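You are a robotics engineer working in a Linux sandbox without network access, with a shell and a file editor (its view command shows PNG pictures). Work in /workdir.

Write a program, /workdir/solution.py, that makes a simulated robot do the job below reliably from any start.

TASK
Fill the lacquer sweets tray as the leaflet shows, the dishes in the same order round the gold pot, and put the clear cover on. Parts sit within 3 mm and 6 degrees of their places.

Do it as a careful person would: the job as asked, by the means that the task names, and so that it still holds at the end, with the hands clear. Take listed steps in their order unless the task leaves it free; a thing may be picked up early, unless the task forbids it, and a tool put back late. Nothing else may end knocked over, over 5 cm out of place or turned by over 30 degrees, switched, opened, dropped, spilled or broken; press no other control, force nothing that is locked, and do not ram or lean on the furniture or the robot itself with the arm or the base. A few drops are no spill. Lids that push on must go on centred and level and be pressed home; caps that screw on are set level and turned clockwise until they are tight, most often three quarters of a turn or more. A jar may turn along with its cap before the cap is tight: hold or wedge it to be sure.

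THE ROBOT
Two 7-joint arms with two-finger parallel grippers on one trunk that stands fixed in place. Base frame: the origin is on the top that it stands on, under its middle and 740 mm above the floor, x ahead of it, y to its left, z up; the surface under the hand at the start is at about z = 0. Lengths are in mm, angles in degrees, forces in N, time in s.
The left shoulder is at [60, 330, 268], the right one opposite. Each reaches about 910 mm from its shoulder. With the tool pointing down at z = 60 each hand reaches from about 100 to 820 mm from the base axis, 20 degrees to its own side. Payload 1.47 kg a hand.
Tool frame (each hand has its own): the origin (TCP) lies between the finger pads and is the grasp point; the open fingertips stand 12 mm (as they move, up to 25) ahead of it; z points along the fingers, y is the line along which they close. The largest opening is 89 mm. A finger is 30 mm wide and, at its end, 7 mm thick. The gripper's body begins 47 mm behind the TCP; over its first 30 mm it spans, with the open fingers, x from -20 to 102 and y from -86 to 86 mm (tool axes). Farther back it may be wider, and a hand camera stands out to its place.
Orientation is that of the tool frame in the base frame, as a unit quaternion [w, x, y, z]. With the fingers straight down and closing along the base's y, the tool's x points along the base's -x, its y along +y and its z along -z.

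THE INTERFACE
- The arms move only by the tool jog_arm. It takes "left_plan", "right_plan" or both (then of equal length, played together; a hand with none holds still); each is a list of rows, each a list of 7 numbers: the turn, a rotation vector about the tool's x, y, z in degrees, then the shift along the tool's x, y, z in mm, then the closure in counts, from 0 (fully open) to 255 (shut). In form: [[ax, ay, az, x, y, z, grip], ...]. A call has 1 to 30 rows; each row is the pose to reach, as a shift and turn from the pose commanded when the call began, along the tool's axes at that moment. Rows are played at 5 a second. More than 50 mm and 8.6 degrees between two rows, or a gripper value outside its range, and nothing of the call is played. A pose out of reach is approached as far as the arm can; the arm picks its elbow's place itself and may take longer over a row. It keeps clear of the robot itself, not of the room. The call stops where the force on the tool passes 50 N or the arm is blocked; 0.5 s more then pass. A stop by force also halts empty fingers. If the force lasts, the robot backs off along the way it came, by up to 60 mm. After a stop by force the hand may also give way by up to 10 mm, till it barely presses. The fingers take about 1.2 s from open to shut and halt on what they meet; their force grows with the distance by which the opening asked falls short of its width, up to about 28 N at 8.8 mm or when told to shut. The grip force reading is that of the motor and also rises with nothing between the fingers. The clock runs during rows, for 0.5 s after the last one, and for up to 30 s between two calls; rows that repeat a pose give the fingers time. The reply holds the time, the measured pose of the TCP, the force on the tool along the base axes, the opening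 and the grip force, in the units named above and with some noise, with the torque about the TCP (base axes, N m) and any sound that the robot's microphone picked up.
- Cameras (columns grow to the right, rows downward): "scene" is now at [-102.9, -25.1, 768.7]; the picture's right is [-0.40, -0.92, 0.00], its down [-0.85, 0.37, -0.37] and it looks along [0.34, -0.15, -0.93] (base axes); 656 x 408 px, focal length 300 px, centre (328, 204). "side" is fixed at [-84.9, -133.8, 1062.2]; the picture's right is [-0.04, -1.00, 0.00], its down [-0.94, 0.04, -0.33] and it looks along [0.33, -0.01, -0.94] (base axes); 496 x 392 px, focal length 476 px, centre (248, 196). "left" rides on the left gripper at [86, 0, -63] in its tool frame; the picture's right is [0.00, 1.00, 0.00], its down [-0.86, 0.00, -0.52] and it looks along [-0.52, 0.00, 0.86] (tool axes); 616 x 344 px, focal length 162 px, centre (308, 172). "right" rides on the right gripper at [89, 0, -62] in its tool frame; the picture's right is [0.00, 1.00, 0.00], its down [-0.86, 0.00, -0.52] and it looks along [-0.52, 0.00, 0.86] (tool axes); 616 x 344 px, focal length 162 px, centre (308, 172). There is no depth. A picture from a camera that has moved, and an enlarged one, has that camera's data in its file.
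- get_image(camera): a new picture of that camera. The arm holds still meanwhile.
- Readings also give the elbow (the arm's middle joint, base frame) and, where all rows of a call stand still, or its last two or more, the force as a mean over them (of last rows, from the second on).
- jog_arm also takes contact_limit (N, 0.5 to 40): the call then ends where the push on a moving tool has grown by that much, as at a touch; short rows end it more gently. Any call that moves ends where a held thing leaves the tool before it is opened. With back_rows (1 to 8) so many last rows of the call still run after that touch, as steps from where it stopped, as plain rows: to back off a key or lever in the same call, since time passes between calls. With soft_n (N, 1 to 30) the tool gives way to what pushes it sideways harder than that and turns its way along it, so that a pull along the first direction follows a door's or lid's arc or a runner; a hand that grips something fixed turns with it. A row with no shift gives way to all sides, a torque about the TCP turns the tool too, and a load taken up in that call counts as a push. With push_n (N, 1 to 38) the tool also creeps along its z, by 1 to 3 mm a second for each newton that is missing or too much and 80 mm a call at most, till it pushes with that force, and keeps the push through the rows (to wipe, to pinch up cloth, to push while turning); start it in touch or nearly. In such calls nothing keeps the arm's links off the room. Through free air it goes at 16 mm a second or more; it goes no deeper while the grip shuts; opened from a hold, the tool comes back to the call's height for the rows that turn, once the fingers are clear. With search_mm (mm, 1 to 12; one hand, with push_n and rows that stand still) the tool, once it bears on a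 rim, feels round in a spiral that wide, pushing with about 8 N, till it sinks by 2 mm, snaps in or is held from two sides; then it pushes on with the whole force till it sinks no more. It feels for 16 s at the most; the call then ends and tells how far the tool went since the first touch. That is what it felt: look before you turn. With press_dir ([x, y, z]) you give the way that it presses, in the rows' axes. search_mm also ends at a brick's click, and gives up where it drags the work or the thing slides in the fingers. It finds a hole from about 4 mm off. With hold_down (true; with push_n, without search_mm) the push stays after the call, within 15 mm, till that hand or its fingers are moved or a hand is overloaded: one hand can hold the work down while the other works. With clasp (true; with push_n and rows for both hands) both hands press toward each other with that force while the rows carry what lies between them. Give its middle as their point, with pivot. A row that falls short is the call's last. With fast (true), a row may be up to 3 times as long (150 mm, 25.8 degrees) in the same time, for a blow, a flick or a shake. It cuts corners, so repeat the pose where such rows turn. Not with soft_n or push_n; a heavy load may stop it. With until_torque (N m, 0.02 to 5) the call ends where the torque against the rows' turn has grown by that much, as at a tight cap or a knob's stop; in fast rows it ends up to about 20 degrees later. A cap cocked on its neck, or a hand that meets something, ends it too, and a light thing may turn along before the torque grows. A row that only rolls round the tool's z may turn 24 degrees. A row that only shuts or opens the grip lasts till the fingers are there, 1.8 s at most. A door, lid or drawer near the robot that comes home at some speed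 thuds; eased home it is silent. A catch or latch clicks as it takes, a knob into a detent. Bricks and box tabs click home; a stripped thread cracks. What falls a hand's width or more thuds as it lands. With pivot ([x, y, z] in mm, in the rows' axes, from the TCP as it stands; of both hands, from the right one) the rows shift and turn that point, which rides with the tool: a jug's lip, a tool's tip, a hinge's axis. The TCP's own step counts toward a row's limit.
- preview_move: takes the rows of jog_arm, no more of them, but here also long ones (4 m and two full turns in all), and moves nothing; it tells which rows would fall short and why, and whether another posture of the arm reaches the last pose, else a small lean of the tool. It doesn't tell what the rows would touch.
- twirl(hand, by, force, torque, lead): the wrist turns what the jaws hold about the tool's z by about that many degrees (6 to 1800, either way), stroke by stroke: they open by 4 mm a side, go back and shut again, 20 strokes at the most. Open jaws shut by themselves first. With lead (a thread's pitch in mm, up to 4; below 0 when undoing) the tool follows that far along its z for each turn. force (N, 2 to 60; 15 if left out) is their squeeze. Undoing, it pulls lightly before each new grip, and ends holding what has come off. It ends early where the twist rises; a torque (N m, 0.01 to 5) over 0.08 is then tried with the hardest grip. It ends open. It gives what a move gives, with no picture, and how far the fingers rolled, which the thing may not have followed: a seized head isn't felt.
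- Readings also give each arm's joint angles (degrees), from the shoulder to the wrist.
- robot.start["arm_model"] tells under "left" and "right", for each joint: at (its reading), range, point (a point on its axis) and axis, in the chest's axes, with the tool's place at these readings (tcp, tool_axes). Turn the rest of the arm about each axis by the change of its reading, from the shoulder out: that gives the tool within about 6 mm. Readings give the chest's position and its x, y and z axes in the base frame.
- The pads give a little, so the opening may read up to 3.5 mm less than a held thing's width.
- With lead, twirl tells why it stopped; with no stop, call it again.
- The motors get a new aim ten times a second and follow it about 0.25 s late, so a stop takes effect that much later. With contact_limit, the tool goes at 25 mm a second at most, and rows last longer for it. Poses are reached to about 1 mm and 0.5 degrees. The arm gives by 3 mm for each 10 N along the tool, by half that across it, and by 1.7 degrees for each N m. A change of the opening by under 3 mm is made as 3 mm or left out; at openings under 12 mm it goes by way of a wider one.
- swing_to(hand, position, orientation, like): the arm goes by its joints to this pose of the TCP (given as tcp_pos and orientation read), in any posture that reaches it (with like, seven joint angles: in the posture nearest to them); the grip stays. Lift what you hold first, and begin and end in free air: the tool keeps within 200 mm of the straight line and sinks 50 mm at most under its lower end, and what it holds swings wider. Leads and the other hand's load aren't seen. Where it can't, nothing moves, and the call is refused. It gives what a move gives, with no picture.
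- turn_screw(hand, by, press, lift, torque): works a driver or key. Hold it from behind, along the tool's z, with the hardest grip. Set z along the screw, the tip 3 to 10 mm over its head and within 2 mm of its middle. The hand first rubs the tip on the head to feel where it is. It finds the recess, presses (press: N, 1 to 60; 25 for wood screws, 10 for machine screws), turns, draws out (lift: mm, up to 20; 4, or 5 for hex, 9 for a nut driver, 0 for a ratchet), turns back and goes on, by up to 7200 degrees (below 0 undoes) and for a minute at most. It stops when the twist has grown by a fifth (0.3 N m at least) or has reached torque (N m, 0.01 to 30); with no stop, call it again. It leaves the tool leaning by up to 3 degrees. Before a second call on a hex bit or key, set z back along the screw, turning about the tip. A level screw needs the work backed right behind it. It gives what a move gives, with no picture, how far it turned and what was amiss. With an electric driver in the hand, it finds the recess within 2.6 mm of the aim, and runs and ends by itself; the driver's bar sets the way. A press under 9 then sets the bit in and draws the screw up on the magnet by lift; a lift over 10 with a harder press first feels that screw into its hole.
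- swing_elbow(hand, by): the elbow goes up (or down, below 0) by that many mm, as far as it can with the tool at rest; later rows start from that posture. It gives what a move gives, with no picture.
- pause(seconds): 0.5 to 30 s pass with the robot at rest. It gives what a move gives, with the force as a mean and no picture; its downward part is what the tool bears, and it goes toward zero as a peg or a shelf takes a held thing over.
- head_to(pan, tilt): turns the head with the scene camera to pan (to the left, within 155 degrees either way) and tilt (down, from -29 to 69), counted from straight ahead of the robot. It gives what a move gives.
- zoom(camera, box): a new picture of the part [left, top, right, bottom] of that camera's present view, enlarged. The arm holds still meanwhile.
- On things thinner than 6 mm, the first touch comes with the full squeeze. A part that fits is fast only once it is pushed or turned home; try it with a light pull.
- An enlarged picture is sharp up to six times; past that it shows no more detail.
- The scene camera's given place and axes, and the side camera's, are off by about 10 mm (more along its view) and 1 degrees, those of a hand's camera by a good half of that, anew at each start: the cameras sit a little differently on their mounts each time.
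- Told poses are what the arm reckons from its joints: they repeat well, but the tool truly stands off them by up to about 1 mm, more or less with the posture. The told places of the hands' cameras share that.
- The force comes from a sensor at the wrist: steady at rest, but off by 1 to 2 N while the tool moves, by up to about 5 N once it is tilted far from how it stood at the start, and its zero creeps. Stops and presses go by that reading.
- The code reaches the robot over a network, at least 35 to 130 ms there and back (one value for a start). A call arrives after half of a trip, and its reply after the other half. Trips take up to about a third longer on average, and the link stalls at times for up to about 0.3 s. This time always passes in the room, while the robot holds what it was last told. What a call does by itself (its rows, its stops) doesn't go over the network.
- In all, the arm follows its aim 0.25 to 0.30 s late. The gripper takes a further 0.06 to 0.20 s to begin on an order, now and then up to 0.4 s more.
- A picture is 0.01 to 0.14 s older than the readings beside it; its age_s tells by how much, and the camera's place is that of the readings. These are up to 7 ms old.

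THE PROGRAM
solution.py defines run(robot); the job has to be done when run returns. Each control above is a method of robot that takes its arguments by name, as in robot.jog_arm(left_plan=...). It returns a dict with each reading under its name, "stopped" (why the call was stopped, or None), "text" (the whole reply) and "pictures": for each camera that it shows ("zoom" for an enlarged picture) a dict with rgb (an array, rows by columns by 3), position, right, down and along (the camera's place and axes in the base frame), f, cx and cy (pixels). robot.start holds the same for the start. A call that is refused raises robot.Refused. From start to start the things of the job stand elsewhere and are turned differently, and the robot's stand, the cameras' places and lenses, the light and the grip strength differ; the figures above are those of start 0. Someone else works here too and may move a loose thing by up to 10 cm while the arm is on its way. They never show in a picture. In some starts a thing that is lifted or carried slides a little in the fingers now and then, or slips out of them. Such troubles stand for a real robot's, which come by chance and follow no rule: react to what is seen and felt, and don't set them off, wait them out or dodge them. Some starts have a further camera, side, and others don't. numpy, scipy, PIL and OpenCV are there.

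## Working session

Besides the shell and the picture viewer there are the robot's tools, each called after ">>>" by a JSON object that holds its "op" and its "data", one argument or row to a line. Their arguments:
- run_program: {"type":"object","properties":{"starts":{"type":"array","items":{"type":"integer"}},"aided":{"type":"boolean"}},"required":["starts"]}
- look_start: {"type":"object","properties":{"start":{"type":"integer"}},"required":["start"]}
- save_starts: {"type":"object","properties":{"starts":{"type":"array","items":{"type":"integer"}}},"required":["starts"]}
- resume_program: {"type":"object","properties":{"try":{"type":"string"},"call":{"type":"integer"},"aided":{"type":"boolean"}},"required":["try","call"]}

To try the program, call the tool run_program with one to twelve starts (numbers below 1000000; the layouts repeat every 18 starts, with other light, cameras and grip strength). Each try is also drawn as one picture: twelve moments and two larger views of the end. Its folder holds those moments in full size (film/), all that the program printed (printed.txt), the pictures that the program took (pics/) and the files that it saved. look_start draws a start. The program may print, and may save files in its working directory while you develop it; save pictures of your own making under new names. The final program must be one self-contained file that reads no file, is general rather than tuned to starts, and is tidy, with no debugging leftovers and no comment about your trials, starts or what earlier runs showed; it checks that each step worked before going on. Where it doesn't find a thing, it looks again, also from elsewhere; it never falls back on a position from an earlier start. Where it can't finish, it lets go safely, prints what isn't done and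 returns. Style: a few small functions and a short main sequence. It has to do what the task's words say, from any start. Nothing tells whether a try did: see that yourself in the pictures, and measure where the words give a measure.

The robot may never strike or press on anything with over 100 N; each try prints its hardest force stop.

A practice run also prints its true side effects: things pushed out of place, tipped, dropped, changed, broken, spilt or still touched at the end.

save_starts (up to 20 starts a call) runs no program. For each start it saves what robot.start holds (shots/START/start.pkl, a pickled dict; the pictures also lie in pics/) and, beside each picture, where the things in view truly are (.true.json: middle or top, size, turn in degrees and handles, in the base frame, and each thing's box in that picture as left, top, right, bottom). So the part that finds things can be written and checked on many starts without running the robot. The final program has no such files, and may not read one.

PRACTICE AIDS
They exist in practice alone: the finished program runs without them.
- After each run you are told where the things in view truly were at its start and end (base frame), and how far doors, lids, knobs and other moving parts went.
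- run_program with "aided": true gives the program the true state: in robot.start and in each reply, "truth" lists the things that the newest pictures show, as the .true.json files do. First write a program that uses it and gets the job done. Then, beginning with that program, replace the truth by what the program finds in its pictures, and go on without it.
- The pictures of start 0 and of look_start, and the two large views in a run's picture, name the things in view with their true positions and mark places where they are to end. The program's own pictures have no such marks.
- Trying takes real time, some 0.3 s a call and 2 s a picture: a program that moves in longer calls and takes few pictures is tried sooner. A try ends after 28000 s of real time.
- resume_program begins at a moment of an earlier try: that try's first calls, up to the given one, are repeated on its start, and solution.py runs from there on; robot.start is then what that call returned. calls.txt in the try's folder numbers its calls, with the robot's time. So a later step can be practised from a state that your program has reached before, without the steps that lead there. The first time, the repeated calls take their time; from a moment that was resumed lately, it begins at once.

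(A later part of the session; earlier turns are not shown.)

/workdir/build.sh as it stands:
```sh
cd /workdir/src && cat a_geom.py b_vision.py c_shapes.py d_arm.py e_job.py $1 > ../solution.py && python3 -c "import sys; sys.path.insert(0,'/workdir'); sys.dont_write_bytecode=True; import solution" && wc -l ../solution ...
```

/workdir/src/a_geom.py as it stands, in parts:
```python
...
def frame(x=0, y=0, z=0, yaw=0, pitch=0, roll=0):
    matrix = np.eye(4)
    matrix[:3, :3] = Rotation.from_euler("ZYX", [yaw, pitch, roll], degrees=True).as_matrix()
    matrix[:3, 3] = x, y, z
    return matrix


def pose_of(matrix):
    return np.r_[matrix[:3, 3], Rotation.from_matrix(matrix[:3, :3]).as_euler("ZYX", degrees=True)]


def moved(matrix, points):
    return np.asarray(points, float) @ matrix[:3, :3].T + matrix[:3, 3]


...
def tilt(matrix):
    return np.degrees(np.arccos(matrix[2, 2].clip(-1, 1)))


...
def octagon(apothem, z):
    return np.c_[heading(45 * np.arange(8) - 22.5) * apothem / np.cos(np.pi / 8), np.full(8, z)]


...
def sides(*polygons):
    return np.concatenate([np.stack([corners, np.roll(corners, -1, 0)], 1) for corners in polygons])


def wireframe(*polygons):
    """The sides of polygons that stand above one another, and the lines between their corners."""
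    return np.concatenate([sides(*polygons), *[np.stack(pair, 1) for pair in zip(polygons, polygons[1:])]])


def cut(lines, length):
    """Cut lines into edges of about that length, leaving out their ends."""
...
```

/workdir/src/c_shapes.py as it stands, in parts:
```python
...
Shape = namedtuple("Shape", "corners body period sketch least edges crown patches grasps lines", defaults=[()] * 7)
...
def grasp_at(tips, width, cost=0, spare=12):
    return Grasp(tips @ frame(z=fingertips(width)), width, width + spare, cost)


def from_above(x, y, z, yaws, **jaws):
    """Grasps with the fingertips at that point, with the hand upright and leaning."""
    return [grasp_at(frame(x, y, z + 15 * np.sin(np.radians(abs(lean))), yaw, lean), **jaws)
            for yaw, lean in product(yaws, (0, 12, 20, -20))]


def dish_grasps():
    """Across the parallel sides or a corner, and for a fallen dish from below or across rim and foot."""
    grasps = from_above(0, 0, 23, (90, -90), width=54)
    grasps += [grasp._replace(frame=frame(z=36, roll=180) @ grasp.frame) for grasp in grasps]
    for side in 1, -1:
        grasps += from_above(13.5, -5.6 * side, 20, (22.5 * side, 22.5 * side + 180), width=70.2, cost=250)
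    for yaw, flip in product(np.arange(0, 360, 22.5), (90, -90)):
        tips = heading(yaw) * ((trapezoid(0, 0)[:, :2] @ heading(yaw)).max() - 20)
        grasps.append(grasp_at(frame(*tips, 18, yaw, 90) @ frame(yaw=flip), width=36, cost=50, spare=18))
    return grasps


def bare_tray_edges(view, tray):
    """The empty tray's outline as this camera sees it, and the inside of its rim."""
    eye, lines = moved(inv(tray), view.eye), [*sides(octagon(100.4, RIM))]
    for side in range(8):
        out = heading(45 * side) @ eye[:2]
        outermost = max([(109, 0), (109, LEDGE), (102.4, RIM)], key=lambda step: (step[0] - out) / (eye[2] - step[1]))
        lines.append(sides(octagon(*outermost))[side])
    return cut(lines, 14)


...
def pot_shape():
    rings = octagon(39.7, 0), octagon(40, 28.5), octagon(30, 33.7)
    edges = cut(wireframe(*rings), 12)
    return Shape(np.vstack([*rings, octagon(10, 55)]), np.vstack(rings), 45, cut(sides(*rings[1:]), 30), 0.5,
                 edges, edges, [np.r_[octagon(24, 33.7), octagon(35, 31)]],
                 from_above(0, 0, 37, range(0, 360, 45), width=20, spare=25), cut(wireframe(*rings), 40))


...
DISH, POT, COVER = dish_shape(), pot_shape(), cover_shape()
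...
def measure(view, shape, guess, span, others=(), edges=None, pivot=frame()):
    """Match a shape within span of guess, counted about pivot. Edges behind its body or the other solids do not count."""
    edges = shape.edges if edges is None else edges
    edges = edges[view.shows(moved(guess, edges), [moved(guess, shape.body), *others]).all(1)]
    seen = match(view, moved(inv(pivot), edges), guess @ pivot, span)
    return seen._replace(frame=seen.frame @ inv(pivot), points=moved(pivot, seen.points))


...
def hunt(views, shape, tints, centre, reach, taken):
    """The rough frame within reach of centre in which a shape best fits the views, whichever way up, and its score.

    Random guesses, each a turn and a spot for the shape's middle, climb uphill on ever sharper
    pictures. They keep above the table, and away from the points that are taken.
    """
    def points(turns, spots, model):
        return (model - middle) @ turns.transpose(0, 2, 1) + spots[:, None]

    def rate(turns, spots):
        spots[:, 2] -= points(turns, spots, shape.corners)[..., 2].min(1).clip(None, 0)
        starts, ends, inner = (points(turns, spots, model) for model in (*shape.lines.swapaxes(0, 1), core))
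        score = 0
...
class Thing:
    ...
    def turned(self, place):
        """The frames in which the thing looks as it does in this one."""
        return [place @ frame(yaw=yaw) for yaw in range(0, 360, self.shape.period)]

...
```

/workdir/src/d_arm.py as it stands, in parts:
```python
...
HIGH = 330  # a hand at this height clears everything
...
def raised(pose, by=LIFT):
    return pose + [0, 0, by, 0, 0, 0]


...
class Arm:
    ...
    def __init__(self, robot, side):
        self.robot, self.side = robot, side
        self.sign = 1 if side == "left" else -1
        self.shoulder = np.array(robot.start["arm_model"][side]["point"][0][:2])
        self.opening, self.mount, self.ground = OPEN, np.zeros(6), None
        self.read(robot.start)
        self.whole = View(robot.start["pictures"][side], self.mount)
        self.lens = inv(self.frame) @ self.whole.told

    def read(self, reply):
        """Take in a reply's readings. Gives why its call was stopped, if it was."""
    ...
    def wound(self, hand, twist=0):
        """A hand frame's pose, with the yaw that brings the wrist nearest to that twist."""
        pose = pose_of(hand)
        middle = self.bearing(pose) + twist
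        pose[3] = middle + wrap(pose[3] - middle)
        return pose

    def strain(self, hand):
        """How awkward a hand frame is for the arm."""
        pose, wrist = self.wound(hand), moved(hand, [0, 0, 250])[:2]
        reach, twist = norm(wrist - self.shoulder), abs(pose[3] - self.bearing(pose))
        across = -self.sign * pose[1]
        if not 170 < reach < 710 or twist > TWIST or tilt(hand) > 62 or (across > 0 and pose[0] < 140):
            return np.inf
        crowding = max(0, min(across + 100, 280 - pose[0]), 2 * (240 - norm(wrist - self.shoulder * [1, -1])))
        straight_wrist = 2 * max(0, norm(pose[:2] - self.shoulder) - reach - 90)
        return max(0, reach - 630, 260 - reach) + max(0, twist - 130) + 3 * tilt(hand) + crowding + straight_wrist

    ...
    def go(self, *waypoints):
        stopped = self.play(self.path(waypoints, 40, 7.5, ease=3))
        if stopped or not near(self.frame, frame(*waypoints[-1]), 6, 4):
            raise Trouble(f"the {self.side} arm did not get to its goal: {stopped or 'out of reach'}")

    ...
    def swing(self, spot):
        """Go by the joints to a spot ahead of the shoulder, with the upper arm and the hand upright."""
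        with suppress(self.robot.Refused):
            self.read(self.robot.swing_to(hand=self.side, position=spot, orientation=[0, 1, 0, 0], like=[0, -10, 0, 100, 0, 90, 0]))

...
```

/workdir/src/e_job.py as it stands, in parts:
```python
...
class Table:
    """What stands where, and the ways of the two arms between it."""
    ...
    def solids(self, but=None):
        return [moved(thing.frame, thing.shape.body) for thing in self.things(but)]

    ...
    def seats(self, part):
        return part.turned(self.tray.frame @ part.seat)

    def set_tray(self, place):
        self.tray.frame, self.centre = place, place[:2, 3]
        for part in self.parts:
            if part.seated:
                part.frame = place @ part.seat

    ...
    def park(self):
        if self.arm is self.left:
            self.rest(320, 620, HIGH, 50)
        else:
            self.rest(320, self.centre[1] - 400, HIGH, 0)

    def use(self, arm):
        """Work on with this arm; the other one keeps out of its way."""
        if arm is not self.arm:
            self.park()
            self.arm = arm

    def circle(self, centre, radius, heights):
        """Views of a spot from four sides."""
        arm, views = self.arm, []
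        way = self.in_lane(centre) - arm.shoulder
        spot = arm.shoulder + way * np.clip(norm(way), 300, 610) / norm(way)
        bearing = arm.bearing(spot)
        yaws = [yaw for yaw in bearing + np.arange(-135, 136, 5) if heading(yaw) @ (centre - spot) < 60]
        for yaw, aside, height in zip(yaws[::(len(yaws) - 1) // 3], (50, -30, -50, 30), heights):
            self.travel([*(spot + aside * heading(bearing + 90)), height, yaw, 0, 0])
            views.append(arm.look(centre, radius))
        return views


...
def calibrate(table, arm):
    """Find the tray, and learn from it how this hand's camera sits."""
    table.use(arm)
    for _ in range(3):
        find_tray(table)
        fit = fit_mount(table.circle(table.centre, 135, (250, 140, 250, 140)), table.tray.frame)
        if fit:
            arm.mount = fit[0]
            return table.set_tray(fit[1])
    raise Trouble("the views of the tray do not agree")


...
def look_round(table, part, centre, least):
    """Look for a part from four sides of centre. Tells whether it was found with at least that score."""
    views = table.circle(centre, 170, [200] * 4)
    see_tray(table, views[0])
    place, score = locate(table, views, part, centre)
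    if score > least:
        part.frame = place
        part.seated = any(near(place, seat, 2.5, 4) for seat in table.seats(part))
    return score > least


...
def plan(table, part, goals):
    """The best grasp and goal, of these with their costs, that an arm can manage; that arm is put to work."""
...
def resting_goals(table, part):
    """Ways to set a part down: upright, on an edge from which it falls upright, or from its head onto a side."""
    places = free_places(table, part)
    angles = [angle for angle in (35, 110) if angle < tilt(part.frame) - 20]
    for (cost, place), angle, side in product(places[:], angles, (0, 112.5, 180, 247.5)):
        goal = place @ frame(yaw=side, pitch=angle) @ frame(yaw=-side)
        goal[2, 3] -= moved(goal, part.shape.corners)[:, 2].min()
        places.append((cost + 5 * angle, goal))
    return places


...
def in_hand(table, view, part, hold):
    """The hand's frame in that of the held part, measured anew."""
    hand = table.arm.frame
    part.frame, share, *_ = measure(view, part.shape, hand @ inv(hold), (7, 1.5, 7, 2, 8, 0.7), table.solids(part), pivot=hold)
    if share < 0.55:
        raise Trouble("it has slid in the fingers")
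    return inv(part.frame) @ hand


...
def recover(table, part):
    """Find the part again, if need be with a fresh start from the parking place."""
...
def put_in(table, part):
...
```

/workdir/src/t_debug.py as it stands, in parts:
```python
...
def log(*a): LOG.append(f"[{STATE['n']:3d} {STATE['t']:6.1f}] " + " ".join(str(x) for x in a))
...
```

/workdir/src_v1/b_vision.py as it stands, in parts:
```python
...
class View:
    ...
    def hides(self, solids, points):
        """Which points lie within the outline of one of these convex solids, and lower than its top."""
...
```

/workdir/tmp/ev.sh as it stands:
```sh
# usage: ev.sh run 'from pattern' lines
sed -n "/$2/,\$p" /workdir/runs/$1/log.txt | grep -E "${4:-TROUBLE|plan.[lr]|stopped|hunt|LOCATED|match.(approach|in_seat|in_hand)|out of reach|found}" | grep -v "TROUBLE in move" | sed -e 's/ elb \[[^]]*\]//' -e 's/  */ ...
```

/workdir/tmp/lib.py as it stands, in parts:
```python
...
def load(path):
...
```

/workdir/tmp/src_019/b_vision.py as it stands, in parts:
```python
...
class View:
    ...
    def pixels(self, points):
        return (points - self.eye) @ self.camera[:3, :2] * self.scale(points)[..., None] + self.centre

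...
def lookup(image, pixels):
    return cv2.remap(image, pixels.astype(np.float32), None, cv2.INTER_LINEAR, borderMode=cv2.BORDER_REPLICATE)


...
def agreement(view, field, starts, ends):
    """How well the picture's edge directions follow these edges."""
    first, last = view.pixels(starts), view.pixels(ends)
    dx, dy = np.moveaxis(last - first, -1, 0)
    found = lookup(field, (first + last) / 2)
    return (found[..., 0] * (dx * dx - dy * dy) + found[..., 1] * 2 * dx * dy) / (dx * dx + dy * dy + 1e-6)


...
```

View /workdir/tmp/a.png

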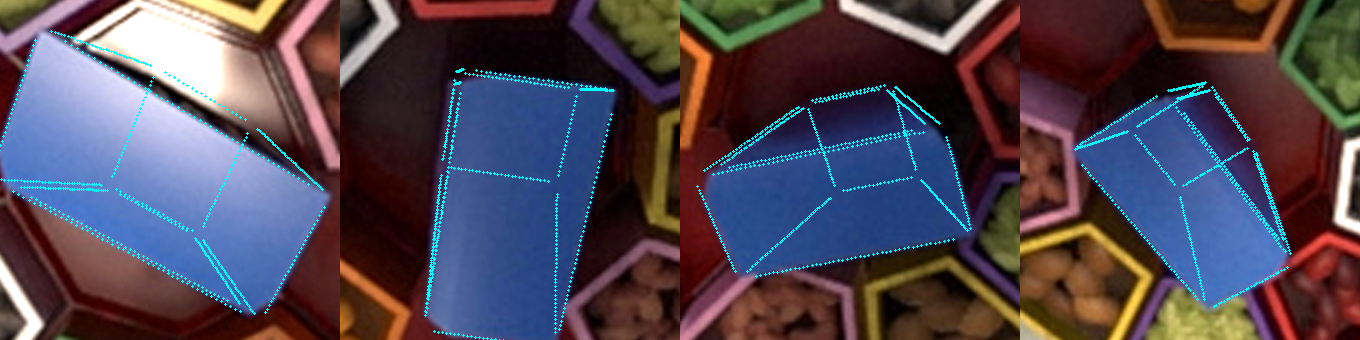

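```bash
cd /workdir/src; python3 - <<'E'
def sub(f,a,b):
    s=open(f).read(); assert s.count(a)==1,(f,a,s.count(a)); open(f,'w').write(s.replace(a,b))
f='e_job.py'
sub(f,'''    def circle(self, centre, radius, heights):
        """Views of a spot from four sides."""''','''    def circle(self, centre, radius, asides, heights):
        """Views of a spot from four sides, with the hand so far to the left and so high."""''')
sub(f,'(50, -30, -50, 30), heights):','asides, heights):')
sub(f,'table.circle(table.centre, 135, (250, 140, 250, 140))','table.circle(table.centre, 135, (50, -30, -50, 30), (250, 140, 250, 140))')
sub(f,'table.circle(centre, 170, [200] * 4)','table.circle(centre, 170, (-60, -30, 60, 30), (200, 170, 200, 170))')
sub(f,'''    angles = [angle for angle in (35, 110) if angle < tilt(part.frame) - 20]''','''    angles = [angle for angle in (35, 100) if angle < tilt(part.frame) - 20]''')
sub(f,'''        places.append((cost + 5 * angle, goal))
''','''        places += [(cost + 5 * angle, alike) for alike in part.turned(goal)]
''')
sub('c_shapes.py','''    edges = cut(wireframe(*rings), 12)
    return Shape(np.vstack([*rings, octagon(10, 55)]), np.vstack(rings), 45, cut(sides(*rings[1:]), 30), 0.5,
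                 edges, edges, [np.r_[octagon(24, 33.7), octagon(35, 31)]],
                 from_above(0, 0, 37, range(0, 360, 45), width=20, spare=25), cut(wireframe(*rings), 40))
''','''    edges = cut(wireframe(*rings), 12)
    return Shape(np.vstack([*rings, octagon(10, 55)]), np.vstack(rings), 45, cut(sides(*rings[1:]), 30), 0.5,
                 edges, edges, [np.r_[octagon(24, 33.7), octagon(35, 31)]], pot_grasps(), cut(wireframe(*rings), 40))
''')
sub('c_shapes.py','''def bare_tray_edges''','''def pot_grasps():
    """By the knob, and for a fallen pot across its body."""
    grasps = from_above(0, 0, 37, range(0, 360, 45), width=20, spare=25)
    for yaw, pitch, flip in product(range(0, 360, 45), (70, 90, 125, 155), (0, 180)):
        grasps.append(grasp_at(frame(0, 0, 15, yaw, pitch) @ frame(z=-10, yaw=flip), width=80, cost=50, spare=8.7))
    return grasps


def bare_tray_edges''')
E
cat > t_res.py <<'E'

def _run(robot):
    st = pickle.load(open(f"/workdir/shots/{RES[1] % 18}/start.pkl", "rb"))
    robot.start["arm_model"] = st["arm_model"]
    V = pickle.load(open(f"/workdir/runs/{RES[0]}_start{RES[1]}/log.pkl", "rb"))
    pics = {}
    for side in "left", "right":
        pics[side] = robot.zoom(camera=side, box=[0, 0, *st["pictures"][side]["rgb"].shape[1::-1]])["pictures"]["zoom"]
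        pics[side] = {**st["pictures"][side], **{k: pics[side][k] for k in ("right", "down", "along", "position")}}
    robot.start["pictures"] = pics
    table = Table(robot)
    for side, tag, d in V:
        if d["n"] > RES[2]: break
        arm = getattr(table, side); arm.mount = pose_of(inv(d["told"]) @ d["camera"]); arm.ground = d["ground"]; table.arm = arm
        for p, (n, f, s, sd) in zip(table.parts, d["parts"]): p.frame, p.seated = f, sd
        if d["tray"] is not None: table.set_tray(d["tray"])
    import re
    l = [l for l in open(f"/workdir/runs/{RES[0]}_start{RES[1]}/log.txt") if "LEAFLET" in l][-1]
    s, x, y, yaw = eval(l.split("] ", 2)[2])[0]; table.leaflet.frame = frame(x, y, 0, yaw)
    todo = [p for p in table.parts if not p.seated]
    try:
        recover(table, todo[0])
        for p in todo: put_in(table, p)
    except Trouble as t: print("FAILED", t)
    table.park()
E
echo 'RES = "025", 7, 330' >> t_res.py; sh ../build.sh "t_debug.py t_res.py"; grep LEAFLET ../runs/025_start7/log.txt
```

```text
1232 ../solution.py
[ 40  107.9]    detect ['LEAFLET'] [(0.42, 518, -152, -3), (0.23, 518, -26, 0), (0.17, 518, -296, 0)]
```

>>> {"op": "resume_program", "data": {
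  "try": "025_start7",
  "call": 330
}}

```text
start 7: the program ran to its end; ended at 867 s after 85 calls; force stops 0; side effects: none; picture: runs/026_start7/film.png
truly, at the start (base frame, mm): lacquer sweets tray middle [320.0, -174.0, 13.0], turned -95.0 degrees; red date dish middle [348.0, 202.0, 18.0], turned 117.0 degrees; white melon seed dish middle [93.0, -96.0, 18.0], turned -74.0 degrees; green pumpkin seed dish middle [523.0, 184.0, 18.0], turned 24.0 degrees; orange kumquat dish middle [215.0, 3.0, 18.0], turned -13.0 degrees; blue lotus seed dish middle [447.0, 63.0, 18.0], turned -11.0 degrees; pink peanut dish middle [347.0, 8.0, 18.0], turned 7.0 degrees; yellow walnut dish middle [194.0, 108.0, 18.0], turned -166.0 degrees; purple raisin dish middle [102.0, 132.0, 18.0], turned 167.0 degrees; gold candy pot middle [464.0, 287.0, 28.0], turned 179.0 degrees; clear cover middle [285.0, -492.0, 37.0], turned -112.0 degrees; leaflet middle [612.0, -153.0, 133.0], turned -91.0 degrees; battery candle middle [380.0, 335.0, 37.0], turned 90.0 degrees
truly, at the end (base frame, mm): lacquer sweets tray middle [320.0, -174.0, 13.0], turned -95.0 degrees; red date dish middle [249.0, -167.0, 24.0], turned 175.0 degrees; white melon seed dish middle [266.0, -220.0, 24.0], turned -140.0 degrees; green pumpkin seed dish middle [314.0, -245.0, 24.0], turned -95.0 degrees; orange kumquat dish middle [367.0, -229.0, 24.0], turned -50.0 degrees; blue lotus seed dish middle [392.0, -181.0, 24.0], turned -5.0 degrees; pink peanut dish middle [377.0, -128.0, 24.0], turned 40.0 degrees; yellow walnut dish middle [326.0, -102.0, 24.0], turned 85.0 degrees; purple raisin dish middle [275.0, -118.0, 24.0], turned 130.0 degrees; gold candy pot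 middle [321.0, -174.0, 34.0], turned 40.0 degrees; clear cover middle [321.0, -173.0, 53.0], turned 85.0 degrees; lantern base middle [330.0, 700.0, 76.0], turned -90.0 degrees; brass thumb nut middle [260.0, 485.0, 9.0], turned 90.0 degrees; lantern roof middle [405.0, 480.0, 30.0], turned -95.0 degrees; leaflet middle [614.0, 680.0, 133.0], turned -90.0 degrees; brass thumb nut middle [260.0, 420.0, 9.0], turned 90.0 degrees
solution.py:514: UserWarning: Gimbal lock detected. Setting third angle to zero since it is not possible to uniquely determine all angles.
  pose, wrist = self.wound(hand), moved(hand, [0, 0, 250])[:2]
sim 866.6 calls 85 cpu 27 relays 1
```

```bash
cd /workdir; sh tmp/ev.sh 026_start7 'look_round' 30 'TROUBLE|plan.[lr]|LOCATED|SEAT|found|swing_to|match.(approach|in_seat|in_hand)|stopped' 150; python3 -c "import scipy; print(scipy.__version__)"
```

```text
[ 12 700.8] LOCATED pot [ 294.8 -3.5 40.8 -150.5 -0. -90. ] tilt 90 score 0.51
[ 18 724.2] plan left 83 tilts 0 55 from [ 294.8 -3.5 40.8 -150.5 -0. -90. ] to [225. 101.1 22.8 90. 0. -35. ]
[ 20 726.3] match approach 54 share 0.69 at [ 294.3 -3. 40.6 -150.8 0. -90.2] shift [ 0.2 0.2 -0.7 0.1 0.3 -0.2]
[ 24 733.5] match in_hand 65 share 0.74 at [300.9 -16.5 45.9 -60.8 -0.6 0. ] shift [-0.6 -0.2 -0.5 -0.3 -1. 0.1]
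[ 29 748.3] jog_arm left 16 tcp [220.7, 101.7, 36.9] w 79.9 F [-0.6, 0.0, 0.2]  stopped in row 16 (left hand)
[ 40 770.2] LOCATED pot [ 203.3 101.9 0. -134.8 0. 0. ] tilt 0 score 0.58
[ 43 787.1] plan left 4 tilts 0 0 from [ 203.3 101.9 0. -134.8 0. 0. ] to [ 319.4 -174.7 6. 129.2 0. -0. ]
[ 45 791.2] match approach 65 share 0.86 at [ 203. 101.6 -0. -135.3 0. 0. ] shift [ 0.4 -0. -0. -0.6 0. 0. ]
[ 49 797.8] match in_hand 48 share 0.85 at [202.6 101.4 61.8 -90.5 -0.1 0.2] shift [ 0.1 -0.4 0.7 -0. -0.1 -0.2]
[ 52 805.1] match in_hand 48 share 0.77 at [ 320.1 -174.6 146.2 174.7 2.3 0.1] shift [ 0.3 0.2 0.1 0.1 2.3 -0.3]
[ 54 806.5] match in_hand 48 share 0.79 at [ 320.8 -173.4 116.4 173.8 -2. 0.5] shift [ 0.7 0.1 0.8 -0.3 0.1 0.4]
[ 56 811.5] jog_arm left 15 tcp [321.6, -174.3, 66.9] w 20.4 F [-0.6, -0.3, 0.2]  stopped in row 15 (left hand)
[ 60 814.7] match in_seat 48 share 0.85 at [ 320.3 -174.3 6.4 -50.3 -0.1 -0.2] shift [ 0.3 -0.7 0.4 0.4 -0.1 -0.2]
[ 60 814.7] SEAT pot True
[ 66 829.9] plan right 4 tilts 0 0 from [ 284. -491.7 0. 23.3 0. 0. ] to [ 320.7 -173.6 16. -140.7 0. 0. ]
[ 68 835.0] match approach 72 share 0.92 at [ 284.9 -492.7 0. 23.4 0. -0. ] shift [ 0.4 -1.3 0. 0.1 0. -0. ]
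[ 72 842.2] match in_hand 54 share 1.0 at [ 285.1 -491.6 78.9 68.4 0.2 0.1] shift [ 1.2 0. 0.6 -0. 0.1 0.1]
[ 75 850.4] match in_hand 54 share 0.98 at [ 321.6 -173.8 173.5 -95.8 -0.1 0. ] shift [ 0.2 -0.2 -0.1 -0.1 -0.1 -0.2]
[ 77 851.5] match in_hand 54 share 1.0 at [ 320. -172.2 142.5 -95.7 -0.1 0.2] shift [-0.1 -0.1 -0.3 -0. -0.1 0. ]
[ 79 856.6] jog_arm right 15 tcp [321.0, -173.1, 94.7] w 24.1 F [0.2, -0.1, -1.5]  stopped in row 15 (right hand)
[ 83 860.2] match in_seat 24 share 0.96 at [ 320. -172.9 16.4 -50.6 0.8 0.2] shift [-0.8 0.2 0.4 -0. 0.8 0.2]
[ 83 860.2] SEAT cover True
1.16.1
```

```bash
cd /workdir/src; python3 - <<'E'
def sub(f,a,b):
    s=open(f).read(); assert s.count(a)==1,(f,a,s.count(a)); open(f,'w').write(s.replace(a,b))
sub('d_arm.py','''        pose, wrist = self.wound(hand), moved(hand, [0, 0, 250])[:2]
''','''        if tilt(hand) > 62:
            return np.inf
        pose, wrist = self.wound(hand), moved(hand, [0, 0, 250])[:2]
''')
sub('d_arm.py',' or tilt(hand) > 62 or',' or')
E
cat > t_map.py <<'E'

def _run(robot):
    table = Table(robot)
    for arm in table.left, table.right: arm.go(raised(arm.pose, HIGH - arm.pose[2]))
    table.use(table.right); table.use(table.left)
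    table.set_tray(frame(324, -183, 0, -81)); table.leaflet.frame = frame(514, -153, 0, 0)
    part = table.parts[0]
    spots = [(-10, 95), (-10, 150), (-10, 220), (40, 85), (40, 140), (50, 215), (100, 0), (90, 60), (120, 230), (165, 330), (130, 420), (60, 440), (-10, 430), (0, 500)]
    for (x, y), sign in product(spots, (1, -1)):
        if sign < 0 and y > 240: continue
        row = []
        for yaw in 10, 55, 100, 145:
            part.frame = frame(x, sign * y, 0, yaw)
            goals = [(0, place) for place in table.seats(part)] + [(300, frame(330, 60, 0, a)) for a in range(0, 360, 60)]
            try:
                g, goal = plan(table, part, goals)
                row.append("NONE" if g is None else f"{table.arm.side[0]}{[h is g for h in DISH.grasps].index(True)}{'*' if goal[2, 3] < 1 else ''}")
            except Trouble as t: row.append("T:" + str(t)[-20:])
        print(x, sign * y, row)
E
sh ../build.sh "t_debug.py t_map.py"
```

```text
1227 ../solution.py
```

>>> {"op": "run_program", "data": {
  "starts": [0]
}}

```text
start 0: the program ran to its end; ended at 465 s after 512 calls; force stops 0; side effects: none; picture: runs/027_start0/film.png
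truly, at the start (base frame, mm): lacquer sweets tray middle [324.0, -183.0, 13.0], turned -81.0 degrees; red date dish middle [366.0, 199.0, 18.0], turned -172.0 degrees; white melon seed dish middle [279.0, 201.0, 18.0], turned 4.0 degrees; green pumpkin seed dish middle [485.0, 116.0, 18.0], turned -169.0 degrees; orange kumquat dish middle [31.0, 200.0, 18.0], turned -103.0 degrees; blue lotus seed dish middle [452.0, 9.0, 18.0], turned 11.0 degrees; pink peanut dish middle [305.0, -4.0, 18.0], turned 179.0 degrees; yellow walnut dish middle [147.0, 19.0, 18.0], turned 130.0 degrees; purple raisin dish middle [272.0, 92.0, 18.0], turned -72.0 degrees; gold candy pot middle [473.0, 232.0, 28.0], turned -4.0 degrees; clear cover middle [253.0, -481.0, 37.0], turned 17.0 degrees; leaflet middle [608.0, -153.0, 133.0], turned -90.0 degrees; battery candle middle [380.0, 335.0, 37.0], turned 90.0 degrees; brass thumb nut middle [260.0, 355.0, 9.0], turned 90.0 degrees
truly, at the end (base frame, mm): lacquer sweets tray middle [324.0, -183.0, 13.0], turned -81.0 degrees; red date dish middle [366.0, 199.0, 18.0], turned -172.0 degrees; white melon seed dish middle [279.0, 201.0, 18.0], turned 4.0 degrees; green pumpkin seed dish middle [485.0, 116.0, 18.0], turned -169.0 degrees; orange kumquat dish middle [31.0, 200.0, 18.0], turned -103.0 degrees; blue lotus seed dish middle [452.0, 9.0, 18.0], turned 11.0 degrees; pink peanut dish middle [305.0, -4.0, 18.0], turned 179.0 degrees; yellow walnut dish middle [147.0, 19.0, 18.0], turned 130.0 degrees; purple raisin dish middle [272.0, 92.0, 18.0], turned -72.0 degrees; gold candy pot middle [473.0, 232.0, 28.0], turned -4.0 degrees; clear cover middle [253.0, -481.0, 37.0], turned 17.0 degrees; brass thumb nut middle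 [260.0, 485.0, 9.0], turned 90.0 degrees; brass thumb nut middle [260.0, 550.0, 9.0], turned 90.0 degrees; brass thumb nut middle [260.0, 420.0, 9.0], turned 90.0 degrees; lantern roof middle [405.0, 480.0, 30.0], turned -95.0 degrees; brass thumb nut middle [260.0, 355.0, 9.0], turned 90.0 degrees
-10 95 ['l0', 'l1', 'l16', 'l24']
-10 -95 ['NONE', 'r21', 'r28', 'r1']
-10 150 ['l3', 'l5', 'l1', 'l2']
-10 -150 ['r24', 'r0', 'r0', 'r0']
-10 220 ['l6', 'l22*', 'l30', 'l2']
-10 -220 ['r1', 'r17', 'r17', 'r25']
40 85 ['l17*', 'l24', 'l17*', 'l5*']
40 -85 ['NONE', 'r5*', 'r21', 'r29']
40 140 ['l3', 'l5', 'l1', 'l7']
40 -140 ['r24', 'r0', 'r0', 'r0']
50 215 ['l6', 'l22*', 'l30*', 'l2']
50 -215 ['r1', 'r17', 'r25', 'r25']
100 0 ['r17', 'r5*', 'l4', 'l21*']
100 0 ['l24', 'l25', 'l4', 'l21*']
90 60 ['l16', 'l24', 'l4', 'l4']
90 -60 ['r24', 'r4*', 'r21', 'r28']
120 230 ['l6', 'l6', 'l22*', 'l30']
120 -230 ['r2', 'r25', 'r25', 'r5*']
165 330 ['r25', 'l26*', 'l6', 'NONE']
130 420 ['l7', 'l25', 'l25*', 'l6']
60 440 ['l2', 'l17*', 'l25', 'l6']
-10 430 ['l2', 'l18*', 'l25', 'NONE']
0 500 ['l0', 'l4', 'l4', 'l4']
sim 464.6 calls 512 cpu 5 relays 0
```

```bash
cd /workdir/src; python3 - <<'E'
def sub(f,a,b):
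    s=open(f).read(); assert s.count(a)==1,(f,a,s.count(a)); open(f,'w').write(s.replace(a,b))
f='c_shapes.py'
sub(f,'def from_above(x, y, z, yaws, **jaws):','def from_above(x, y, z, yaws, leans=(0, 12, 20, -20), **jaws):')
sub(f,'product(yaws, (0, 12, 20, -20))]','product(yaws, leans)]')
sub(f,'''    grasps = from_above(0, 0, 23, (90, -90), width=54)
''','''    grasps = from_above(0, 0, 23, (90, -90), width=54) + from_above(0, 0, 10, (90, -90), (35, -35), width=54, cost=200)
''')
sub(f,'''        grasps += from_above(13.5, -5.6 * side, 20, (22.5 * side, 22.5 * side + 180), width=70.2, cost=250)
''','''        yaws = 22.5 * side, 22.5 * side + 180
        grasps += from_above(13.5, -5.6 * side, 20, yaws, width=70.2, cost=250)
        grasps += from_above(13.5, -5.6 * side, 10, yaws, (35, -35), width=70.2, cost=450)
''')
sub('t_map.py','''    spots = [(-10, 95), (-10, 150), (-10, 220), (40, 85), (40, 140), (50, 215), (100, 0), (90, 60), (120, 230), (165, 330), (130, 420), (60, 440), (-10, 430), (0, 500)]
    for (x, y), sign in product(spots, (1, -1)):
        if sign < 0 and y > 240: continue
''','''    spots = [(-10, -95), (40, -85), (165, 330), (-10, 430), (160, 280), (160, 380), (190, 330)]
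    for (x, y), sign in product(spots, (1,)):
''')
sub('t_map.py','10, 55, 100, 145','10, 55, 100, 145, 190, 235, 280, 325')
E
sh ../build.sh "t_debug.py t_map.py"
```

```text
1228 ../solution.py
```

>>> {"op": "run_program", "data": {
  "starts": [0]
}}

```text
start 0: the program ran to its end; ended at 359 s after 613 calls; force stops 0; side effects: none; picture: runs/028_start0/film.png
truly, at the start (base frame, mm): lacquer sweets tray middle [324.0, -183.0, 13.0], turned -81.0 degrees; red date dish middle [366.0, 199.0, 18.0], turned -172.0 degrees; white melon seed dish middle [279.0, 201.0, 18.0], turned 4.0 degrees; green pumpkin seed dish middle [485.0, 116.0, 18.0], turned -169.0 degrees; orange kumquat dish middle [31.0, 200.0, 18.0], turned -103.0 degrees; blue lotus seed dish middle [452.0, 9.0, 18.0], turned 11.0 degrees; pink peanut dish middle [305.0, -4.0, 18.0], turned 179.0 degrees; yellow walnut dish middle [147.0, 19.0, 18.0], turned 130.0 degrees; purple raisin dish middle [272.0, 92.0, 18.0], turned -72.0 degrees; gold candy pot middle [473.0, 232.0, 28.0], turned -4.0 degrees; clear cover middle [253.0, -481.0, 37.0], turned 17.0 degrees; leaflet middle [608.0, -153.0, 133.0], turned -90.0 degrees; battery candle middle [380.0, 335.0, 37.0], turned 90.0 degrees; brass thumb nut middle [260.0, 355.0, 9.0], turned 90.0 degrees
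truly, at the end (base frame, mm): lacquer sweets tray middle [324.0, -183.0, 13.0], turned -81.0 degrees; red date dish middle [366.0, 199.0, 18.0], turned -172.0 degrees; white melon seed dish middle [279.0, 201.0, 18.0], turned 4.0 degrees; green pumpkin seed dish middle [485.0, 116.0, 18.0], turned -169.0 degrees; orange kumquat dish middle [31.0, 200.0, 18.0], turned -103.0 degrees; blue lotus seed dish middle [452.0, 9.0, 18.0], turned 11.0 degrees; pink peanut dish middle [305.0, -4.0, 18.0], turned 179.0 degrees; yellow walnut dish middle [147.0, 19.0, 18.0], turned 130.0 degrees; purple raisin dish middle [272.0, 92.0, 18.0], turned -72.0 degrees; gold candy pot middle [473.0, 232.0, 28.0], turned -4.0 degrees; clear cover middle [253.0, -481.0, 37.0], turned 17.0 degrees; brass thumb nut middle [260.0, 355.0, 9.0], turned 90.0 degrees; battery candle middle [380.0, 335.0, 37.0], turned 90.0 degrees; brass thumb nut middle [260.0, 420.0, 9.0], turned 90.0 degrees; brass thumb nut middle [260.0, 485.0, 9.0], turned 90.0 degrees; lantern roof middle [405.0, 480.0, 30.0], turned -95.0 degrees
-10 -95 ['NONE', 'r29', 'r40', 'r1', 'r25', 'r24', 'r36', 'r36']
40 -85 ['NONE', 'r5*', 'r29', 'r41', 'NONE', 'r1', 'r24', 'r36']
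165 330 ['r37', 'l38*', 'l6', 'l34*', 'l42', 'NONE', 'l2', 'l26*']
-10 430 ['l2', 'l26*', 'l37', 'l38*', 'l6', 'l30*', 'l46*', 'NONE']
160 280 ['l37*', 'l6', 'l10*', 'l30*', 'l42', 'l2', 'l26*', 'r38']
160 380 ['l25*', 'l37*', 'l6', 'l6', 'l30*', 'l42', 'l2', 'l2']
190 330 ['l37', 'l6', 'l5', 'l3', 'l42', 'l2', 'l1', 'l7']
sim 359.0 calls 613 cpu 7 relays 0
```

```bash
cd /workdir/src; python3 - <<'E'
def sub(f,a,b):
    s=open(f).read(); assert s.count(a)==1,(f,a,s.count(a)); open(f,'w').write(s.replace(a,b))
f='c_shapes.py'
sub(f,'def from_above(x, y, z, yaws, leans=(0, 12, 20, -20), **jaws):','def from_above(x, y, z, yaws, **jaws):')
sub(f,'product(yaws, leans)]','product(yaws, (0, 12, 20, -20))]')
sub(f,''' + from_above(0, 0, 10, (90, -90), (35, -35), width=54, cost=200)''','')
sub(f,'''        yaws = 22.5 * side, 22.5 * side + 180
        grasps += from_above(13.5, -5.6 * side, 20, yaws, width=70.2, cost=250)
        grasps += from_above(13.5, -5.6 * side, 10, yaws, (35, -35), width=70.2, cost=450)
''','''        grasps += from_above(13.5, -5.6 * side, 20, (22.5 * side, 22.5 * side + 180), width=70.2, cost=250)
''')
E
sh ../build.sh; awk 'length>120{print FILENAME":"FNR": "$0}' a_geom.py b_vision.py c_shapes.py d_arm.py e_job.py; python3 -m pyflakes ../solution.py 2>&1 | head; python3 - <<'E'
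import ast,re
s=open('/workdir/solution.py').read(); t=ast.parse(s)
for n in ast.walk(t):
    if isinstance(n,ast.FunctionDef):
        if len(re.findall(r'\b'+n.name+r'\b',s))<2: print('unused',n.name)
        if n.end_lineno-n.lineno>20: print('long',n.name,n.end_lineno-n.lineno)
for n in t.body:
    if isinstance(n,(ast.Import,ast.ImportFrom)):
        for a in n.names:
            if len(re.findall(r'\b'+(a.asname or a.name)+r'\b',s))<2: print('unused import',a.name)
E
```

```text
1137 ../solution.py
b_vision.py:79:     scores = np.array([sum(agreement(view, field, grid + start, grid + end) for start, end in moved(frame(yaw=yaw), edges))
c_shapes.py:124:     """Match a shape within span of guess, counted about pivot. Edges behind its body or the other solids do not count."""
c_shapes.py:158:             score += (agreement(view, field, starts, ends) * shown).mean(1) + 0.25 * lookup(colour, view.pixels(inner)).mean(1)
d_arm.py:151:             self.read(self.robot.swing_to(hand=self.side, position=spot, orientation=[0, 1, 0, 0], like=[0, -10, 0, 100, 0, 90, 0]))
e_job.py:175:     regions = [(210, min(y + 330, 200), 0), (430, y + 330, 0), (240, y - 300, 0), (190, y + 520, 0), (555, y + 500, -60),
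e_job.py:238:     shape, taken = part.shape, [moved(other.frame, other.shape.body).mean(0) for other in table.parts if other is not part]
e_job.py:391:     part.frame, share, *_ = measure(view, part.shape, hand @ inv(hold), (7, 1.5, 7, 2, 8, 0.7), table.solids(part), pivot=hold)
python3.13: No module named pyflakes
long match 24
long hunt 39
unused run
```

```bash
cd /workdir/src; python3 - <<'E'
def sub(f,a,b):
    s=open(f).read(); assert s.count(a)==1,(f,a,s.count(a)); open(f,'w').write(s.replace(a,b))
sub('b_vision.py','''    scores = np.array([sum(agreement(view, field, grid + start, grid + end) for start, end in moved(frame(yaw=yaw), edges))
                       for yaw in yaws])
''','''    models = [moved(frame(yaw=yaw), edges) for yaw in yaws]
    scores = np.array([sum(agreement(view, field, grid + start, grid + end) for start, end in model) for model in models])
'''.replace('''    scores = np.array([sum(agreement(view, field, grid + start, grid + end) for start, end in model) for model in models])
''','''    scores = np.array([sum(agreement(view, field, grid + start, grid + end) for start, end in model)
                       for model in models])
'''))
sub('c_shapes.py','''    """Match a shape within span of guess, counted about pivot. Edges behind its body or the other solids do not count."""''','''    """Match a shape within span of guess, counted about pivot, by the edges that no solid hides."""''')
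sub('c_shapes.py','''            score += (agreement(view, field, starts, ends) * shown).mean(1) + 0.25 * lookup(colour, view.pixels(inner)).mean(1)
''','''            score += (agreement(view, field, starts, ends) * shown).mean(1)
            score += 0.25 * lookup(colour, view.pixels(inner)).mean(1)
''')
sub('d_arm.py','''orientation=[0, 1, 0, 0], like=[0, -10, 0, 100, 0, 90, 0]))''','''orientation=[0, 1, 0, 0],
                                          like=[0, -10, 0, 100, 0, 90, 0]))''')
sub('e_job.py','''    regions = [(210, min(y + 330, 200), 0), (430, y + 330, 0), (240, y - 300, 0), (190, y + 520, 0), (555, y + 500, -60),
               (390, y - 330, 0), (190, y + 60, 0), (235, y - 460, 60), (40, -130, 0), (40, 130, 0)]
''','''    regions = [(210, min(y + 330, 200), 0), (430, y + 330, 0), (240, y - 300, 0), (190, y + 520, 0),
               (555, y + 500, -60), (390, y - 330, 0), (190, y + 60, 0), (235, y - 460, 60),
               (40, -130, 0), (40, 130, 0)]
''')
sub('e_job.py','''    shape, taken = part.shape, [moved(other.frame, other.shape.body).mean(0) for other in table.parts if other is not part]
''','''    shape = part.shape
    taken = [moved(other.frame, other.shape.body).mean(0) for other in table.parts if other is not part]
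''')
sub('e_job.py','''    hand = table.arm.frame
    part.frame, share, *_ = measure(view, part.shape, hand @ inv(hold), (7, 1.5, 7, 2, 8, 0.7), table.solids(part), pivot=hold)
''','''    hand, play = table.arm.frame, (7, 1.5, 7, 2, 8, 0.7)
    part.frame, share, *_ = measure(view, part.shape, hand @ inv(hold), play, table.solids(part), pivot=hold)
''')
E
sh ../build.sh; awk 'length>120' ../solution.py; grep -nE "open\(|pickle|truth|debug|start [0-9]" ../solution.py; cp ../solution.py ../tmp/final_1.py; sed -n '/^class Table/,/^# ---.* planning/p' ../solution.py | sed -n '28,100p'
```

```text
1142 ../solution.py

    def set_tray(self, place):
        self.tray.frame, self.centre = place, place[:2, 3]
        for part in self.parts:
            if part.seated:
                part.frame = place @ part.seat

    def in_lane(self, spot):
        """The nearest spot in the lane between the arms' bases and the leaflet, where the hand may turn."""
        return np.r_[np.clip(spot[0], LANE, max(LANE, self.centre[0])), spot[1:]]

    def route(self, start, goal):
        first, last = self.in_lane(start), self.in_lane(goal)
        lane = np.linspace(first, last, 2 + int(norm(last[:2] - first[:2]) // 250))
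        for pose in lane:
            pose[3] = np.clip(pose[3], self.arm.bearing(pose) - TWIST, self.arm.bearing(pose) + TWIST)
        return [*lane, np.array(goal, float)]

    def travel(self, goal):
        start = raised(self.arm.pose, max(0, 120 - self.arm.pose[2]))
        self.arm.go(start, *self.route(start, goal))

    def unwind(self):
        """If the shoulder or the wrist has wound itself up, swing the arm back, high above everything."""
        if self.arm.wound_up():
            spot = [*self.arm.shoulder + [420, 0], HIGH + 70]
            with suppress(Trouble):  # a wound-up arm may end short of it
                self.travel([*spot, self.arm.twist(), 0, 0])
            if self.arm.pose[2] > HIGH:
                self.arm.swing(spot)

    def rest(self, x, y, z, yaw):
        """Go there with the hand upright, the elbow high and the arm not wound up."""
        for _ in range(2):
            self.unwind()
            self.travel([x, y, z, yaw, 0, 0])
            self.arm.raise_elbow()
            if not self.arm.wound_up():
                return

    def park(self):
        if self.arm is self.left:
            self.rest(320, 620, HIGH, 50)
        else:
            self.rest(320, self.centre[1] - 400, HIGH, 0)

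    def use(self, arm):
        """Work on with this arm; the other one keeps out of its way."""
        if arm is not self.arm:
            self.park()
            self.arm = arm

    def circle(self, centre, radius, asides, heights):
        """Views of a spot from four sides, with the hand so far to the left and so high."""
        arm, views = self.arm, []
        way = self.in_lane(centre) - arm.shoulder
        spot = arm.shoulder + way * np.clip(norm(way), 300, 610) / norm(way)
        bearing = arm.bearing(spot)
        yaws = [yaw for yaw in bearing + np.arange(-135, 136, 5) if heading(yaw) @ (centre - spot) < 60]
        for yaw, aside, height in zip(yaws[::(len(yaws) - 1) // 3], asides, heights):
            self.travel([*(spot + aside * heading(bearing + 90)), height, yaw, 0, 0])
            views.append(arm.look(centre, radius))
        return views


# ---------------------------------------------------------------- finding things

def find_tray(table):
    for x, y in (330, -150), (450, -200), (450, 100), (300, 100):
        table.rest(x, y, HIGH, 0)
        view = table.arm.look([x, y], 280)
        for score, place in detect(view, TRAY.sketch, [x, y], 300, range(0, 45, 5), 6):
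            if score > TRAY.least and table.tray.mismatch(view, place) < 0.9:
```

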